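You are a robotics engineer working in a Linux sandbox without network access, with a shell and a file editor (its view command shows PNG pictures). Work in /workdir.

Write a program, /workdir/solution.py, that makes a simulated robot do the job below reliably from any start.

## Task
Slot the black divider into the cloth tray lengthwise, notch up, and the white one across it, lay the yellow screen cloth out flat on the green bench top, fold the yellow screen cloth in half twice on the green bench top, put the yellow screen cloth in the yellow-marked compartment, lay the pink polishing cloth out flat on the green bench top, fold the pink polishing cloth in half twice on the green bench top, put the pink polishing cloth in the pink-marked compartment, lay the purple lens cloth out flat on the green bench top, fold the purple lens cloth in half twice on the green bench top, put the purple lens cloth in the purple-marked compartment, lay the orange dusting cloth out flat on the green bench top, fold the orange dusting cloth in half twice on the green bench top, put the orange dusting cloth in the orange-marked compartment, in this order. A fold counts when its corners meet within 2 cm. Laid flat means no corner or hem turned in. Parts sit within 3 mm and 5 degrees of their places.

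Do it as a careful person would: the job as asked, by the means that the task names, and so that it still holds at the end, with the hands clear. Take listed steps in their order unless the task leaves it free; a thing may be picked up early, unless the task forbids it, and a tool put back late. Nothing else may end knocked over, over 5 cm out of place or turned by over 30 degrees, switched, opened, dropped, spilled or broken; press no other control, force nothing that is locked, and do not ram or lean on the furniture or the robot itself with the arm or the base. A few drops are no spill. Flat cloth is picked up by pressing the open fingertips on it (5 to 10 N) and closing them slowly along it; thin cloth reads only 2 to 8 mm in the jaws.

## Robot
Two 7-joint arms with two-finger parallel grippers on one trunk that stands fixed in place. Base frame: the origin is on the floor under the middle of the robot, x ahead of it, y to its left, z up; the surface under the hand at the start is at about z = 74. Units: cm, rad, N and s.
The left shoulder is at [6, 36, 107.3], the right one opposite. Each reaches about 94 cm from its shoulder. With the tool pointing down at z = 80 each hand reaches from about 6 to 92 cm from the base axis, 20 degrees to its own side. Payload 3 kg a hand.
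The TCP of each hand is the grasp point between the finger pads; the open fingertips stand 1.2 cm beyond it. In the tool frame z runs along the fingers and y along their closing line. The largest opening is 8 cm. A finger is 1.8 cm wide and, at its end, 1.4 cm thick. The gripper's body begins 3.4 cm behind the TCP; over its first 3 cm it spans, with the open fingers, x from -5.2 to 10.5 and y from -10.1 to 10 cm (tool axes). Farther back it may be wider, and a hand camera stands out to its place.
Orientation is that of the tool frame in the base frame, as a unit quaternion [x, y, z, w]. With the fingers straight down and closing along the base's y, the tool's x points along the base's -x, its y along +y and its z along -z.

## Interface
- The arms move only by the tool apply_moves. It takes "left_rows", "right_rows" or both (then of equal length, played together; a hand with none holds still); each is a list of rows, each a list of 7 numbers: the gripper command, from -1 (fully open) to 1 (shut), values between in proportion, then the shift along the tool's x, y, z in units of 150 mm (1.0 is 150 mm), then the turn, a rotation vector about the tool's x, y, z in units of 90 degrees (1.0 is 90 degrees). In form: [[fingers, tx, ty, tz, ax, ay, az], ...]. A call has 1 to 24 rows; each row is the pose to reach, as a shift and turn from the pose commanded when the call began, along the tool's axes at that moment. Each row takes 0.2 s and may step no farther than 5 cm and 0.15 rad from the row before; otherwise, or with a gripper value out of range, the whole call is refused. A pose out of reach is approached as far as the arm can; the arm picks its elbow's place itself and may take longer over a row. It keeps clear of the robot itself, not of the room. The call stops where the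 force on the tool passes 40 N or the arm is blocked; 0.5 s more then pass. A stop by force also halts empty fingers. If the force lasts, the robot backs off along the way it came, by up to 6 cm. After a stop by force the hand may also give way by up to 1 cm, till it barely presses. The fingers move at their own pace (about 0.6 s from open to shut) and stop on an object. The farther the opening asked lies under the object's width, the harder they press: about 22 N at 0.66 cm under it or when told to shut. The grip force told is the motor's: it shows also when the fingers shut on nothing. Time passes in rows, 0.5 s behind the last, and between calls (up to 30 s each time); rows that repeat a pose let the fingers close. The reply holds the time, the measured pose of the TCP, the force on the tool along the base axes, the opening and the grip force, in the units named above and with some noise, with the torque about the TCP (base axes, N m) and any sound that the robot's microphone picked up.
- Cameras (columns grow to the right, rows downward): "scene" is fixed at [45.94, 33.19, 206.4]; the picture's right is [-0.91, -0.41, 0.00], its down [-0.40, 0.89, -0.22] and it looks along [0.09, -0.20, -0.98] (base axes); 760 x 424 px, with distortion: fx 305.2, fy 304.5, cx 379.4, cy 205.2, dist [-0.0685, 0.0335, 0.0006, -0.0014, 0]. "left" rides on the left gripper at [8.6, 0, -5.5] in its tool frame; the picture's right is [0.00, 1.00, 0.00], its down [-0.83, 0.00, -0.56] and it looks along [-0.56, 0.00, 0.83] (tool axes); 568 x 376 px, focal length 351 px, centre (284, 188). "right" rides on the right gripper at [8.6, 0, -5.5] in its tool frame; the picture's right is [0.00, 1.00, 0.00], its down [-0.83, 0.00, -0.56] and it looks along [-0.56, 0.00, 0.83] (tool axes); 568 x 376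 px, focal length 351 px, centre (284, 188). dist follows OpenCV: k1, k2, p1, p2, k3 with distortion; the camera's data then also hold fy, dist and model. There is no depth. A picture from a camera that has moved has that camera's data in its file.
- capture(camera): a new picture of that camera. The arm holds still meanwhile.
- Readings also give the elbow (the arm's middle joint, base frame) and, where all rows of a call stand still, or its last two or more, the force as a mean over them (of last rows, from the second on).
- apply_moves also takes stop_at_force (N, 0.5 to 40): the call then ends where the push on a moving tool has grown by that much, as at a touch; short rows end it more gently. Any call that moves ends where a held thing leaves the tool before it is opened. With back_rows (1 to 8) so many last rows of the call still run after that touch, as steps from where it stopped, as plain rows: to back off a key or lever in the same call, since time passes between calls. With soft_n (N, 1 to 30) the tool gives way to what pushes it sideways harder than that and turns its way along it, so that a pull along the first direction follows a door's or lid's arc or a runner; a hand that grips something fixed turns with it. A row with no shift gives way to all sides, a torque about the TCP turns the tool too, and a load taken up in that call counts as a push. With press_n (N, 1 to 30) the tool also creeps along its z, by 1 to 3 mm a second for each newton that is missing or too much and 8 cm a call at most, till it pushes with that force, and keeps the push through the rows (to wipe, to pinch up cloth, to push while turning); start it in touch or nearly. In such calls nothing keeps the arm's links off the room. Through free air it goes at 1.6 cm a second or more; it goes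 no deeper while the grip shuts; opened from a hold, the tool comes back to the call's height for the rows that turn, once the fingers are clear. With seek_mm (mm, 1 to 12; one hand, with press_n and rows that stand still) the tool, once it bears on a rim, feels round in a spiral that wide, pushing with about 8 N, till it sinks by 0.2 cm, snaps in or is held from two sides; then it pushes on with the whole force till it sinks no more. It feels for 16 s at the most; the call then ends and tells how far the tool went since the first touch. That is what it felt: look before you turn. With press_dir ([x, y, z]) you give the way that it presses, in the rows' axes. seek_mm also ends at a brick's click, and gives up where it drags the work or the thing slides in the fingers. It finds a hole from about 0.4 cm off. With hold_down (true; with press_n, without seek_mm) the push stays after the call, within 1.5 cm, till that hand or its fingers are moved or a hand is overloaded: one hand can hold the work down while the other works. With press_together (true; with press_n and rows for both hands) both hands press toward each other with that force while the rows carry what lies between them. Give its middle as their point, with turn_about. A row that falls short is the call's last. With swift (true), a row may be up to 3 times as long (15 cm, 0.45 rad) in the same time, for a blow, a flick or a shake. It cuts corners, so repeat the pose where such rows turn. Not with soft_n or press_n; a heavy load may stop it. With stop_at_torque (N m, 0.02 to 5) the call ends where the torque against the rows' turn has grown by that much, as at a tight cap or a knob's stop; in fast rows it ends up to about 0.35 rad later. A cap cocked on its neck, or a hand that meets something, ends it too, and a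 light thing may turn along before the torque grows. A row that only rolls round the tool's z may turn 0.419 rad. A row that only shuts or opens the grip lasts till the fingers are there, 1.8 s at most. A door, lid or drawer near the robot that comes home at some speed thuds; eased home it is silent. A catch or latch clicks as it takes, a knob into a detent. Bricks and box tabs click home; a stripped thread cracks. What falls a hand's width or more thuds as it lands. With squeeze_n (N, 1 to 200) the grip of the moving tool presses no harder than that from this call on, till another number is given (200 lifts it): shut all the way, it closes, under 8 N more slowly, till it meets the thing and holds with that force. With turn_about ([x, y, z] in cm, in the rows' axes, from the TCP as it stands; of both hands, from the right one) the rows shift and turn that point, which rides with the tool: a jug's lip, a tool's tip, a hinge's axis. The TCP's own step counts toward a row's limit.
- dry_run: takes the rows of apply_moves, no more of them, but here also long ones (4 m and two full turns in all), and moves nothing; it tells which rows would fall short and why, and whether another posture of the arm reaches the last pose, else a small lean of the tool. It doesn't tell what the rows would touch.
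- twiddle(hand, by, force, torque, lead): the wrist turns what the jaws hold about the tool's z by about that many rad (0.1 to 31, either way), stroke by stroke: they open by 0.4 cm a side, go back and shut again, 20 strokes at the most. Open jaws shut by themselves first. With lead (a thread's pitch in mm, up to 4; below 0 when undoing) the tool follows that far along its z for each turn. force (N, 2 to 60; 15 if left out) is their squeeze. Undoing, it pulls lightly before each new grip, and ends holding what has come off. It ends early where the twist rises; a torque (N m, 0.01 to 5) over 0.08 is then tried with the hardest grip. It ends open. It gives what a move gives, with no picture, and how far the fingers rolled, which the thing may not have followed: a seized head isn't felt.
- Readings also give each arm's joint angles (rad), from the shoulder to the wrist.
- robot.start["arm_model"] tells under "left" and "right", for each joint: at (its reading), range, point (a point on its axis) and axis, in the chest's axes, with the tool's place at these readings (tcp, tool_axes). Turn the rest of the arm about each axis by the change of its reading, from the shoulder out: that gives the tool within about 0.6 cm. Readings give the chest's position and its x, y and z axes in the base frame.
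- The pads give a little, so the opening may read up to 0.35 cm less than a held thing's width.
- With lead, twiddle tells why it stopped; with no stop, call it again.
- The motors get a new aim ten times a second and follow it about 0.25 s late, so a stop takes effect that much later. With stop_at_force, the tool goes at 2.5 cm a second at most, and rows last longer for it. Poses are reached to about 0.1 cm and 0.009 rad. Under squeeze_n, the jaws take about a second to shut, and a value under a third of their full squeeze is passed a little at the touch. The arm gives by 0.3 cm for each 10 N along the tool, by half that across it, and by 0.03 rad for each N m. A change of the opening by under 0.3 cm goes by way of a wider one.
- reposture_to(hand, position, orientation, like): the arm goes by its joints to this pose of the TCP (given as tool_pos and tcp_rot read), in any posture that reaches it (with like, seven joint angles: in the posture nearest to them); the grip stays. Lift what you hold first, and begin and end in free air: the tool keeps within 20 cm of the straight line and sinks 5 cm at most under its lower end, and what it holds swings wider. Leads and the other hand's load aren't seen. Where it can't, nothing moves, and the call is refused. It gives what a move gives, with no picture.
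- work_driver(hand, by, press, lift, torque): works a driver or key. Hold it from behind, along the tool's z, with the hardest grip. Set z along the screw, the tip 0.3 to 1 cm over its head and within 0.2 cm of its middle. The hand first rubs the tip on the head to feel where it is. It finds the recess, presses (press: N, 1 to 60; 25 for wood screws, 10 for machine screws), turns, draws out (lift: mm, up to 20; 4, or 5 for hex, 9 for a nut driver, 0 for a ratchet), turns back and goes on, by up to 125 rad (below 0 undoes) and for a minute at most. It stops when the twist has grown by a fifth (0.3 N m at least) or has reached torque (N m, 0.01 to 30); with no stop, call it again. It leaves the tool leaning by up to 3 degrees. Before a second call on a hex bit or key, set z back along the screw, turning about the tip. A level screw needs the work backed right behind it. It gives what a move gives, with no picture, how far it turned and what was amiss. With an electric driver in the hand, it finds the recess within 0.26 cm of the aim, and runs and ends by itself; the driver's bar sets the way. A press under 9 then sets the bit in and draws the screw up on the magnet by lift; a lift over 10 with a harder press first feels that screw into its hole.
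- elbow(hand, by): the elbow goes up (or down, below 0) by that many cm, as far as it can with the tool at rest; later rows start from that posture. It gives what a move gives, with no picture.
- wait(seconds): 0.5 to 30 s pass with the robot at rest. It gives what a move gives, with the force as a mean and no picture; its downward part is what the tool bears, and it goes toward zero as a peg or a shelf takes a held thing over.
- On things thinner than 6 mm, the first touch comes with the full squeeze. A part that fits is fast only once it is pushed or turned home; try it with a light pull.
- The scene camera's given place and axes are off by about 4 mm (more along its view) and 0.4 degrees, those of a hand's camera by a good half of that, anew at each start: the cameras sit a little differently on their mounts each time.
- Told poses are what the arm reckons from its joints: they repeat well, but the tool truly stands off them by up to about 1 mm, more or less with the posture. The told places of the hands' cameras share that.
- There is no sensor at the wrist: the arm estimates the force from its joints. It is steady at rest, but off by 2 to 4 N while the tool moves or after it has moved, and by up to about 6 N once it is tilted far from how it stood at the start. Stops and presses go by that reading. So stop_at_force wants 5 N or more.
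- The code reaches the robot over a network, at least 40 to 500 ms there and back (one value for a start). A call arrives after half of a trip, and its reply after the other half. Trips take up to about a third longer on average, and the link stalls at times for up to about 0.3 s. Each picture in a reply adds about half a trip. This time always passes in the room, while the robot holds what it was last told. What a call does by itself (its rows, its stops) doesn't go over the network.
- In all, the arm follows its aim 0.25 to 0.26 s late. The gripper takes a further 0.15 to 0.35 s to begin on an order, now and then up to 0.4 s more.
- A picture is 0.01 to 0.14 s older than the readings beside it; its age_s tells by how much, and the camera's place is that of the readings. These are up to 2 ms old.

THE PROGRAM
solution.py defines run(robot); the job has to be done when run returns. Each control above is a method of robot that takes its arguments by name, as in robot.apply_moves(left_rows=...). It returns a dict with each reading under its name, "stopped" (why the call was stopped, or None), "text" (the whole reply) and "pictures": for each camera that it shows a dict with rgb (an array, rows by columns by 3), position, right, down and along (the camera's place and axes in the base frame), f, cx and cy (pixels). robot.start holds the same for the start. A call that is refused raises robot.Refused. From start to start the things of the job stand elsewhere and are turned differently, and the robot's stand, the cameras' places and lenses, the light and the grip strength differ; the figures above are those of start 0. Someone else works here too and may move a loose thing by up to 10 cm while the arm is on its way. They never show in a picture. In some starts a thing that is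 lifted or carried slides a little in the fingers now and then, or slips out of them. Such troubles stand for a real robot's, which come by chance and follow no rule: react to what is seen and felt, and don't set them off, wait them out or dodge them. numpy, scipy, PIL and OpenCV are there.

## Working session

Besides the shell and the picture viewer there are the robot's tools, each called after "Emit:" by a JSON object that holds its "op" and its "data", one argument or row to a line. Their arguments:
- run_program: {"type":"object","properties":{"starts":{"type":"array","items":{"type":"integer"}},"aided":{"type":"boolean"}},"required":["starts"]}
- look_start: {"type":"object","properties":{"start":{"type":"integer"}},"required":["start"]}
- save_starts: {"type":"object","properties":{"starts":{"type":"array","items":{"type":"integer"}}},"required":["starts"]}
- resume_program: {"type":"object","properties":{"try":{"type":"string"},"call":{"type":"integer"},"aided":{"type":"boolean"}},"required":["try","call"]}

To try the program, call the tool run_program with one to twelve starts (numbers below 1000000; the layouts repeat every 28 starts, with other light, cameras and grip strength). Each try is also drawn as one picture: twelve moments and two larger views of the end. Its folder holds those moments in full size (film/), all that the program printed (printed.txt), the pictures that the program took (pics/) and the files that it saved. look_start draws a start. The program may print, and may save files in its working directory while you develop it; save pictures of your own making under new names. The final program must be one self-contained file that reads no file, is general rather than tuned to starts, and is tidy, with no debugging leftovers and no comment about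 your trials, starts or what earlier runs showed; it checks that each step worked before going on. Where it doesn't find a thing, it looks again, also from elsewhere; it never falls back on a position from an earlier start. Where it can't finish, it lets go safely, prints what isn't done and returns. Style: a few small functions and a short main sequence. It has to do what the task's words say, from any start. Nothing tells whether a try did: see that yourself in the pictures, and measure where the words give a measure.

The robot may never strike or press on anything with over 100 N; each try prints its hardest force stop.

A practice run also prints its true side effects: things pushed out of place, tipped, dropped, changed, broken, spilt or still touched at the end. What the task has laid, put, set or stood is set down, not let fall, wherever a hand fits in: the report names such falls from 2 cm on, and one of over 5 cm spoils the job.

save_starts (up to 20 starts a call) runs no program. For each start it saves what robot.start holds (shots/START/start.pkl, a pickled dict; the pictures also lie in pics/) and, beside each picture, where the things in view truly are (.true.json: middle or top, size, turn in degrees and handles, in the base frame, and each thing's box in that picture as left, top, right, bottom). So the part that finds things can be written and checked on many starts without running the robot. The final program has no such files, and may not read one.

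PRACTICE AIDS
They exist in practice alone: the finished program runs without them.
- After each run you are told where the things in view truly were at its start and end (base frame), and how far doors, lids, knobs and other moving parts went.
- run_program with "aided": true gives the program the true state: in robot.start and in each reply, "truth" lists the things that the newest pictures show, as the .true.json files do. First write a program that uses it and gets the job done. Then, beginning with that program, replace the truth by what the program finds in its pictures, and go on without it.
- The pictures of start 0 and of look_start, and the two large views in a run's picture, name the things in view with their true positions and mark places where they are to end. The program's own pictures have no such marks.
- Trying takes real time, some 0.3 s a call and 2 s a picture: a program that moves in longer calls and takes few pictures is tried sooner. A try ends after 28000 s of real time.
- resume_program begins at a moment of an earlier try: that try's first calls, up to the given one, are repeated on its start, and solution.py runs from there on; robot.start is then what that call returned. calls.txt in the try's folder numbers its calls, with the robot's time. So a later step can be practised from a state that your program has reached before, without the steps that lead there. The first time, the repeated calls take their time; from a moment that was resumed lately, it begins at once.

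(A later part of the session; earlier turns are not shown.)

View /workdir/view/a.png

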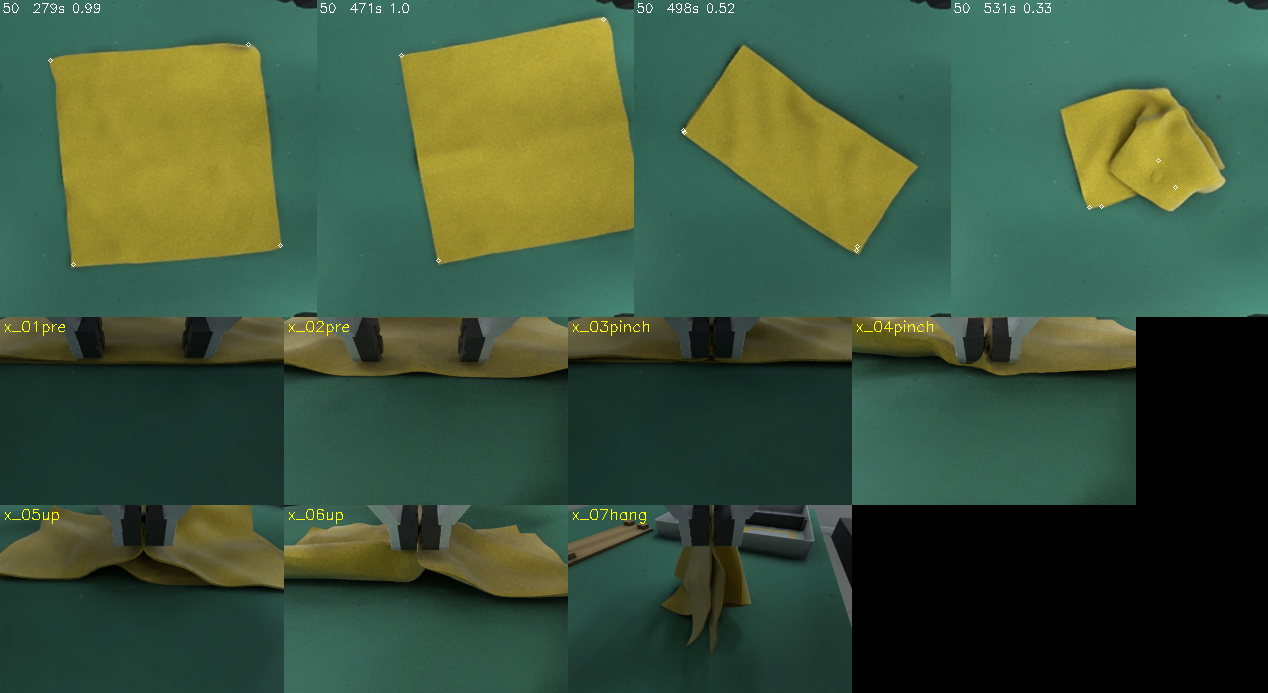

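```bash
cd /workdir && ls && wc -l src/* dev/* && cat src/1_core.py
```

```text
__pycache__
dev
pics
runs
shots
solution.py
src
start0
view
  158 src/1_core.py
  147 src/2_vision.py
  151 src/3_tray.py
  380 src/4_cloth.py
   48 src/9_dbg.py
   62 dev/base0.py
    2 dev/build.sh
   31 dev/cam.py
   86 dev/cl0.py
   66 dev/cl1.py
   84 dev/cl2.py
   14 dev/e1.py
   27 dev/e2.py
   28 dev/e3.py
   25 dev/e4.py
   18 dev/e5.py
   31 dev/kin.py
    9 dev/last.sh
   29 dev/m1.py
   33 dev/m2.py
   26 dev/mock.py
    9 dev/mont.py
   10 dev/showhang.py
   13 dev/showrec.py
   52 dev/vis0.py
   77 dev/x.py
 1616 total
"""Slot two dividers into a tray, then lay out, fold and stow four cloths.

Lengths are in cm and angles in degrees, in the robot's base frame.
"""
import cv2
import numpy as np
from scipy.ndimage import distance_transform_edt, map_coordinates
from scipy.optimize import least_squares
from scipy.spatial.transform import Rotation

SIDE = {"left": 1, "right": -1}
OTHER = {"left": "right", "right": "left"}
SHOULDER = {"left": np.array([6.0, 36.0]), "right": np.array([6.0, -36.0])}
CAMERA_PLACE = np.array([8.6, 0.0, -5.5])
CAMERA_AXIS = np.array([-0.56, 0.0, 0.83])
BENCH_Z = 74.0
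TOUCH_Z = BENCH_Z + 1.2
TRAY_FLOOR_Z = BENCH_Z + 0.4
TRAY_RIM_Z = BENCH_Z + 4.0
COLOURS = ("yellow", "pink", "purple", "orange")


class Mishap(Exception):
    """A step did not go as planned."""


# ---------------------------------------------------------------- geometry

def norm(v):
    return np.linalg.norm(v, axis=-1)


def unit(v):
    return v / np.maximum(norm(v), 1e-9)[..., None]


def heading(v):
    return np.degrees(np.arctan2(v[1], v[0]))


def towards(angle):
    return np.array([np.cos(np.radians(angle)), np.sin(np.radians(angle))])


def wrap(angle, span=360):
    return (angle + span / 2) % span - span / 2


def turned(points, angle):
    """Points (2D or 3D) turned about the vertical."""
    size = np.shape(points)[-1]
    return points @ Rotation.from_euler("z", -angle, degrees=True).as_matrix()[:size, :size]


# ------------------------------------------------------------------ motion

def tool_axes(yaw, pitch=0.0, roll=0.0):
    """Fingers down, camera facing along yaw; pitch swings the fingers forward."""
    return Rotation.from_euler("ZYX", [yaw, -pitch, roll], degrees=True).as_matrix() * [-1, 1, -1]


def pose(xy=(None, None), z=None, yaw=None, pitch=None, roll=None, gap=None):
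    """A waypoint of a hand; whatever is left out stays as it is."""
    return np.array([xy[0], xy[1], z, yaw, pitch, roll, gap], float)


def view_pose(target, distance, yaw, pitch):
    """The waypoint at which a hand's camera looks at a 3D point."""
    place = target - tool_axes(yaw, pitch) @ (CAMERA_PLACE + distance * CAMERA_AXIS)
    return pose(place, place[2], yaw, pitch, 0)


def easy_yaw(hand, xy, yaw, span=360):
    """The yaw, give or take whole spans, nearest the middle of the wrist's range."""
    middle = heading(xy[:2] - SHOULDER[hand]) - 45 * SIDE[hand]
    return middle + wrap(yaw - middle, span)


class Rig:
    """The robot, moved by waypoints in the base frame."""

    def __init__(self, robot):
        self.robot = robot
        self.state = robot.start
        self.aim = {hand: self.measured(hand) for hand in SIDE}
        self.mount = {hand: np.zeros(6) for hand in SIDE}

    def place(self, hand):
        return np.array(self.state[hand + "_tool_pos"], float)

    def axes(self, hand):
        return Rotation.from_quat(self.state[hand + "_tcp_rot"]).as_matrix()

    def width(self, hand):
        return self.state[hand + "_width"]

    def holds(self, hand):
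        return self.aim[hand][6] == 0 and self.width(hand) > 0.07

    def measured(self, hand):
        place = self.place(hand)
        yaw, dip, roll = Rotation.from_matrix(self.axes(hand) * [-1, 1, -1]).as_euler("ZYX", degrees=True)
        return pose(place, place[2], easy_yaw(hand, place, yaw), -dip, roll, self.width(hand))

    def look(self, hand):
        picture = remounted(self.robot.capture(camera=hand)["pictures"][hand], self.mount[hand])
        return picture

    def move(self, ways, pace=4.7, hold=0, smooth=False, **options):
        """Take each hand through its waypoints, in step with the other.

        Returns whether a touch ended the move. Any other stop is a Mishap.
        """
        legs = max(len(way) for way in ways.values())
        paths = {}
        for hand, way in ways.items():
            path = [np.append(self.measured(hand)[:6], self.aim[hand][6])]
            goal = self.aim[hand]
            for waypoint in way + [pose()] * (legs - len(way)):
                goal = np.where(np.isnan(waypoint), goal, waypoint)
                path.append(goal)
            paths[hand] = np.array(path)
        moments = np.append(row_moments(np.array(list(paths.values())), pace, smooth), [legs] * hold)
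        tracks = {hand: np.array([np.interp(moments, range(legs + 1), column) for column in path.T]).T
                  for hand, path in paths.items()}
        return any(self.play({hand: track[first:first + 24] for hand, track in tracks.items()}, options)
                   for first in range(0, len(moments), 24))

    def play(self, tracks, options):
        rows = {hand + "_rows": [self.row(hand, point) for point in track] for hand, track in tracks.items()}
        self.state = self.robot.apply_moves(**rows, **options)
        stopped = self.state["stopped"]
        trace(self, tracks, options)  #dbg
        for hand, track in tracks.items():
            self.aim[hand] = np.append(self.measured(hand)[:6], track[-1, 6]) if stopped else track[-1]
        if stopped and not {"stop_at_force", "press_n"} & set(options):
            raise Mishap(stopped)
        return bool(stopped)

    def row(self, hand, point):
        axes = self.axes(hand)
        shift = (point[:3] - self.place(hand)) @ axes / 15
        turn = Rotation.from_matrix(axes.T @ tool_axes(*point[3:6])).as_rotvec(degrees=True) / 90
        return [float(value) for value in (np.clip(1 - point[6] / 4, -1, 1), *shift, *turn)]


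def row_moments(paths, pace, smooth):
    """Where along the paths' legs the rows fall, so that no row steps too far."""
    step = np.abs(np.diff(paths, axis=1))
    turn = np.hypot(step[..., 3] + step[..., 5], step[..., 4])
    rows = np.maximum(np.maximum(norm(step[..., :3]) / pace, turn / 8).max(axis=0), 1)
    marks = np.append(0, np.cumsum(rows if smooth else np.ceil(rows)))
    share = np.linspace(0, 1, int(np.ceil(marks[-1] * (1.5 if smooth else 1))) + 1)[1:]
    if smooth:
        share = share ** 2 * (3 - 2 * share)
    return np.interp(share * marks[-1], marks, range(len(marks)))
```

```bash
cd /workdir && cat src/2_vision.py src/3_tray.py
```

```text
# ------------------------------------------------------------------ vision

# Lowest hue, highest hue and lowest saturation.
TINTS = {"yellow": (42, 68, 0.45), "pink": (305, 358, 0.22), "purple": (238, 290, 0.25),
         "orange": (5, 28.5, 0.42), "green": (130, 190, 0.3), "brown": (28.5, 48, 0.27)}


def remounted(picture, error):
    """The picture with its camera shifted and turned by an error given in the camera's axes."""
    axes = np.array([picture["right"], picture["down"], picture["along"]], float)
    right, down, along = Rotation.from_rotvec(error[3:], degrees=True).as_matrix() @ axes
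    return dict(picture, position=picture["position"] + error[:3] @ axes, right=right, down=down, along=along)


def project(picture, points):
    """Pixels at which 3D points show."""
    seen = (points - picture["position"]) @ np.array([picture["right"], picture["down"], picture["along"]]).T
    return picture["f"] * seen[:, :2] / np.maximum(seen[:, 2:], 1e-3) + [picture["cx"] - 0.5, picture["cy"] - 0.5]


def rays(picture, pixels):
    slope = (np.reshape(pixels, (-1, 2)) - [picture["cx"] - 0.5, picture["cy"] - 0.5]) / picture["f"]
    return slope @ np.array([picture["right"], picture["down"]]) + picture["along"]


def on_level(picture, pixels, z):
    """Where pixels lie on the level plane at height z."""
    ray, eye = rays(picture, pixels), picture["position"]
    return np.float32(eye[:2] + ray[:, :2] * (z - eye[2]) / np.minimum(ray[:, 2:], -1e-3))


def hsv(picture):
    return cv2.split(cv2.cvtColor(cv2.GaussianBlur(np.float32(picture["rgb"]) / 255, (0, 0), 0.8), cv2.COLOR_RGB2HSV))


def tint_mask(picture, colour, against_grey=False):
    low, high, pale = TINTS[colour]
    if against_grey:
        cast = np.median(picture["rgb"], axis=(0, 1))
        picture = dict(picture, rgb=picture["rgb"] / cast * cast.mean())
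        low, high, pale = low - 6, high + 8, 0.2
    hue, saturation, value = hsv(picture)
    return np.uint8((hue > low) & (hue < high) & (saturation > pale) & (saturation * value > 0.03))


def square(size):
    return np.ones((size, size), np.uint8)


def contours(mask, mode=cv2.RETR_EXTERNAL):
    return [c for c in cv2.findContours(mask, mode, cv2.CHAIN_APPROX_NONE)[0] if len(c) > 40]


def middle_of(outline):
    moments = cv2.moments(np.float32(outline))
    return np.array([moments["m10"], moments["m01"]]) / moments["m00"]


def see_marks(picture):
    """Middles of the tray's coloured frames that show whole, by colour."""
    marks = {}
    for colour in COLOURS:
        for contour in contours(tint_mask(picture, colour), cv2.RETR_LIST):
            outline = on_level(picture, contour, TRAY_FLOOR_Z)
            area, box = cv2.contourArea(outline), np.prod(cv2.minAreaRect(outline)[1])
            if cv2.contourArea(contour, oriented=True) > 0 and 85 < area < 135 and area > 0.93 * box:
                marks[colour] = middle_of(outline)
    return marks


def see_bars(picture, shade, top_z):
    """Black or white bars standing over the bench, each as (middle, direction, length) of its top edge."""
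    _, saturation, value = hsv(picture)
    green = tint_mask(picture, "green")
    if not green.any():
        return []
    ground = green | tint_mask(picture, "brown")
    bright = value > 0.7 * np.median(value[green > 0])
    bars = []
    for contour in contours(cv2.morphologyEx(np.uint8((saturation < 0.27) & (bright == (shade == "white"))),
                                             cv2.MORPH_OPEN, square(3))):
        blob = cv2.drawContours(np.zeros_like(green), [contour], 0, 1, -1)
        around = cv2.dilate(blob, square(11)) > cv2.dilate(blob, square(7))
        outline = on_level(picture, contour, top_z)
        _, size, angle = cv2.minAreaRect(outline)
        if max(size) < 12 or min(size) > 7 or ground[around].mean() < 0.55:
            continue
        angle += 90 * (size[0] < size[1])
        along, across = turned(outline - picture["position"][:2], -angle).T
        far = np.percentile(across, 90 if across.mean() > 0 else 10)
        middle = [(along.min() + along.max()) / 2, far - 0.15 * np.sign(far)]
        bars.append((picture["position"][:2] + turned(middle, angle), angle, np.ptp(along)))
    return bars


def see_cloth(picture, colour):
    """Outline of a cloth lying on the bench, or None."""
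    core = cv2.morphologyEx(tint_mask(picture, colour), cv2.MORPH_OPEN, square(3))
    solid = cv2.erode(core, square(21))
    outlines = [on_level(picture, contour, BENCH_Z + 0.15) for contour in contours(core)
                if (cv2.drawContours(np.zeros_like(core), [contour], 0, 1, -1) & solid).any()]
    outlines = [outline for outline in outlines if 25 < cv2.contourArea(outline) < 900]
    return max(outlines, key=cv2.contourArea, default=None)


def see_notch(picture, middle, angle, z):
    """Where a bar's face is cut through at height z, or None."""
    along = np.arange(-4, 4, 0.04)
    points = np.array([[*(middle + step * towards(angle)), z + rise] for rise in (-0.3, 0, 0.3) for step in along])
    pixels = np.float32(project(picture, points)).reshape(3, -1, 2)
    face = cv2.remap(np.float32(picture["rgb"]), pixels, None, cv2.INTER_LINEAR).mean(axis=0)
    contrast = norm(face - np.median(face, axis=0))
    cut = along[contrast > contrast.max() / 2]
    log("   notch", contrast.max(), np.ptp(cut), cut.mean())  #dbg
    if contrast.max() > 20 and 0.25 < np.ptp(cut) < 1.3:
        return middle + cut.mean() * towards(angle)
    return None


def see_corners(outline):
    """Sharp outward corners of an outline, each as (tip, one edge's direction, the other's)."""
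    ring = outline if cv2.contourArea(outline, oriented=True) > 0 else outline[::-1]
    ring = np.vstack([ring, ring[:1]])
    run = np.append(0, np.cumsum(norm(np.diff(ring, axis=0))))
    ring = np.column_stack([np.interp(np.arange(0, run[-1], 0.1), run, column) for column in ring.T])
    ahead = unit(np.roll(ring, -35, axis=0) - np.roll(ring, -6, axis=0))
    behind = unit(np.roll(ring, 35, axis=0) - np.roll(ring, 6, axis=0))
    chord = unit(np.roll(ring, -20, axis=0) - np.roll(ring, 20, axis=0))
    bulge = np.sum((ring - np.roll(ring, 20, axis=0)) * turned(chord, -90), axis=1)
    peaks = (bulge > 0.8) & (bulge == np.max([np.roll(bulge, shift) for shift in range(-15, 16)], axis=0))
    return list(zip(ring[peaks], ahead[peaks], behind[peaks]))


def see_rectangle(outline):
    """Corners of the four-sided fit to an outline: near left, near right, far right, far left."""
    middle, _, angle = cv2.minAreaRect(outline)
    angle = wrap(angle, 90)
    lines = []
    for quarter in range(4):
        out, along = turned(outline - middle, -angle - 90 - 90 * quarter).T
        side = (out > 0.5 * out.max()) & (np.abs(along) < 0.8 * along.max())
        slope, offset = np.polyfit(along[side], out[side], 1)
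        lines.append([*turned([1, -slope], angle + 90 + 90 * quarter), -offset])
    meets = np.cross(lines, np.roll(lines, -1, axis=0))
    return middle + meets[:, :2] / meets[:, 2:]


# ------------------------------------------------------- tray and dividers

# Length, direction in the tray and height of the notch's middle over the lower edge.
DIVIDERS = {"black": (34.2, 0, 2.7), "white": (32.2, 90, 0.7)}
DIVIDER_HEIGHT = 3.4
STAND_Z = BENCH_Z + 0.8
GRIP_HEIGHT = 2.2
GRIP_OFFSET = 4.0


def resting(hand):
    return pose((44, 38) if hand == "left" else (44, -60), 106, -60 * SIDE[hand], 0, 0, 8)


def bearing(hand, xy):
    return heading(xy - SHOULDER[hand])


def reach(hand, xy):
    return norm(xy - SHOULDER[hand])


def look_at(rig, hand, xy, turn=0, distance=50):
    """Picture of a place on the bench, from as nearly above as the arm reaches."""
    xy = np.array(xy, float)
    pitch = np.interp(reach(hand, xy), [45, 85], [-25, 8])
    view = view_pose(np.append(xy, BENCH_Z), distance, bearing(hand, xy) + turn, pitch)
    rig.move({hand: [view], OTHER[hand]: [resting(OTHER[hand])]})
    return rig.look(hand)


def tray_pose(marks):
    """Middle of the tray and the direction of its long side."""
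    corners = np.array(list(marks.values()))
    spokes = sorted(corners - corners.mean(axis=0), key=heading)
    sides = spokes[0] + spokes[1], spokes[1] + spokes[2]
    long_side, short_side = sorted(sides, key=norm, reverse=True)
    angle = heading(long_side)
    return corners.mean(axis=0), angle + wrap(heading(short_side) - angle, 90) / 2


def find_marks(rig, hand, known=None):
    """All four marks of the tray. Once their pattern is known, seeing two of them is enough."""
    guess = tray_pose(known)[0] if known else (45, -30)
    places = [guess, (45, -42), (45, -18), (58, -30)]
    for attempt in range(8):
        seen = see_marks(look_at(rig, hand, places.pop(0), (0, 20, -20)[attempt % 3] - 20 * (hand == "left")))
        log("   marks", seen)  #dbg
        if len(seen) == len(COLOURS):
            return seen
        if known and len(seen) > 1:
            before, now = (np.array([marks[colour] for colour in seen]) for marks in (known, seen))
            angle = heading(now[-1] - now[0]) - heading(before[-1] - before[0])
            return {colour: now.mean(axis=0) + turned(xy - before.mean(axis=0), angle) for colour, xy in known.items()}
        places.insert(0 if seen else len(places), np.mean(list(seen.values()), axis=0) if seen else guess)
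    raise Mishap("the tray was not found")


def calibrate(rig, hand, tray):
    """Find how the hand's camera really sits, from the tray's marks seen from several sides."""
    pictures = [look_at(rig, hand, tray, turn, distance) for turn, distance in ((50, 52), (0, 42), (-50, 52))]
    sights = [(picture, COLOURS.index(colour), project(picture, np.array([[*xy, TRAY_FLOOR_Z]])))
              for picture in pictures for colour, xy in see_marks(picture).items()]

    def misfit(unknown):
        marks = np.column_stack([tray + unknown[6:].reshape(4, 2), [TRAY_FLOOR_Z] * 4])
        misses = [project(remounted(picture, unknown[:6]), marks[[mark]]) - pixel for picture, mark, pixel in sights]
        return np.append(misses, 1.5 * unknown[:6])

    rig.mount[hand] = rig.mount[hand] + least_squares(misfit, np.zeros(14)).x[:6]
    fit = least_squares(misfit, np.zeros(14)); log("calib", hand, len(sights), fit.x[:6], "rms", fit.fun[:-6].std().round(2), "tray", tray + fit.x[6:].reshape(4, 2).mean(0))  #dbg


def find_divider(rig, hand, shade, guess):
    """Middle and direction of a divider in its stand, with its notch the right way up."""
    length, _, notch_height = DIVIDERS[shade]
    for place in (guess, (68, -20), (68, 5), (55, -5)):
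        picture = look_at(rig, hand, place, -bearing(hand, np.array(place)) / 2)
        for closer in range(4):
            bars = [bar for bar in see_bars(picture, shade, STAND_Z + DIVIDER_HEIGHT) if bar[2] < length + 2]
            log("   bars", shade, bars)  #dbg
            if not bars:
                break
            middle, angle, seen = max(bars, key=lambda bar: bar[2])
            if closer and seen > length - 5 and norm(middle - place) < 3:
                notch = see_notch(picture, middle, angle, STAND_Z + notch_height)
                if notch is not None:
                    return notch, angle
            place = middle
            rig.move({hand: [view_pose(np.append(place, STAND_Z + 3), 33 + closer, wrap(angle + 90, 180), 2 * closer)]})
            picture = rig.look(hand)
    raise Mishap(f"the {shade} divider was not found")


def divider_grip(hand, middle, angle):
    """Where and at what yaw a hand holds a divider, clear of the notch."""
    facing = bearing(hand, middle) - 20 * SIDE[hand]
    yaw = facing + wrap(angle - facing, 180)
    return middle - GRIP_OFFSET * towards(yaw), yaw


def take_divider(rig, hand, middle, angle):
    xy, yaw = divider_grip(hand, middle, angle)
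    rig.move({hand: [pose(xy - 3 * unit(xy - SHOULDER[hand]), BENCH_Z + 14, yaw, 0, 0, 3), pose(xy, STAND_Z + 5.5)]})
    if not rig.move({hand: [pose(z=STAND_Z + GRIP_HEIGHT)]}, stop_at_force=8):
        rig.move({hand: [pose(gap=1), pose(gap=0)]}, hold=1)
    rig.move({hand: [pose(z=STAND_Z + GRIP_HEIGHT + 2), pose(z=TRAY_RIM_Z + 7)]}, pace=2)
    log("  took", rig.width(hand))  #dbg
    if not rig.holds(hand):
        raise Mishap("the divider was missed")


def insert_divider(rig, hand, middle, angle):
    """Dip the far end into its slot, slide it up to the wall, then lower the near end."""
    xy, yaw = divider_grip(hand, middle, angle)
    ahead, rim = towards(yaw), TRAY_RIM_Z + GRIP_HEIGHT
    rig.move({hand: [pose(xy, rim + 7, yaw, 0), pose(xy - 0.35 * ahead, rim + 2.5, pitch=-3.5)]}, pace=3.5)
    thing(rig, hand, "over")  #dbg
    if not rig.move({hand: [pose(z=rim - 0.2)]}, stop_at_force=8):
        thing(rig, hand, "dipped")  #dbg
        rig.move({hand: [pose(xy + 0.2 * ahead), pose(), pose(z=rim - 0.7, pitch=-1), pose(z=rim - 1.1, pitch=0), pose(xy)]})
        thing(rig, hand, "level")  #dbg
        rig.move({hand: [pose(z=TRAY_FLOOR_Z + GRIP_HEIGHT - 0.1)]}, pace=0.3, stop_at_force=8)
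    thing(rig, hand, "down")  #dbg
    return rig.place(hand)[2] < TRAY_FLOOR_Z + GRIP_HEIGHT + 0.8


def press_home(rig, hand):
    """Let go of a divider, press on its top edge and tell whether it stands on the tray's floor."""
    top = TRAY_FLOOR_Z + DIVIDER_HEIGHT + TOUCH_Z - BENCH_Z
    rig.move({hand: [pose(gap=2), pose(), pose(z=top + 1.2), pose(), pose(gap=0)]}, pace=2)
    touched = rig.move({hand: [pose(z=top - 0.6)]}, pace=0.2, stop_at_force=7)
    height = rig.place(hand)[2] - top
    thing(rig, hand, f"pressed {touched} {height:.2f}")  #dbg
    rig.move({hand: [pose(z=top + 8), pose(gap=8)]})
    return touched and abs(height) < 0.2


def fit_divider(rig, shade, marks):
    middle, angle = find_divider(rig, "right", shade, (68, -6))
    hand = min(SIDE, key=lambda hand: max(reach(hand, middle), reach(hand, tray_pose(marks)[0])))
    if hand == "left":
        middle, angle = find_divider(rig, hand, shade, middle)
    divider_error(rig, hand, shade, middle, angle)  #dbg
    take_divider(rig, hand, middle, angle)
    thing(rig, hand, "lifted")  #dbg
    tray, tray_angle = tray_pose(find_marks(rig, hand, marks))
    log("  tray", tray, tray_angle)  #dbg
    return insert_divider(rig, hand, tray, tray_angle + DIVIDERS[shade][1]) and press_home(rig, hand)
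```

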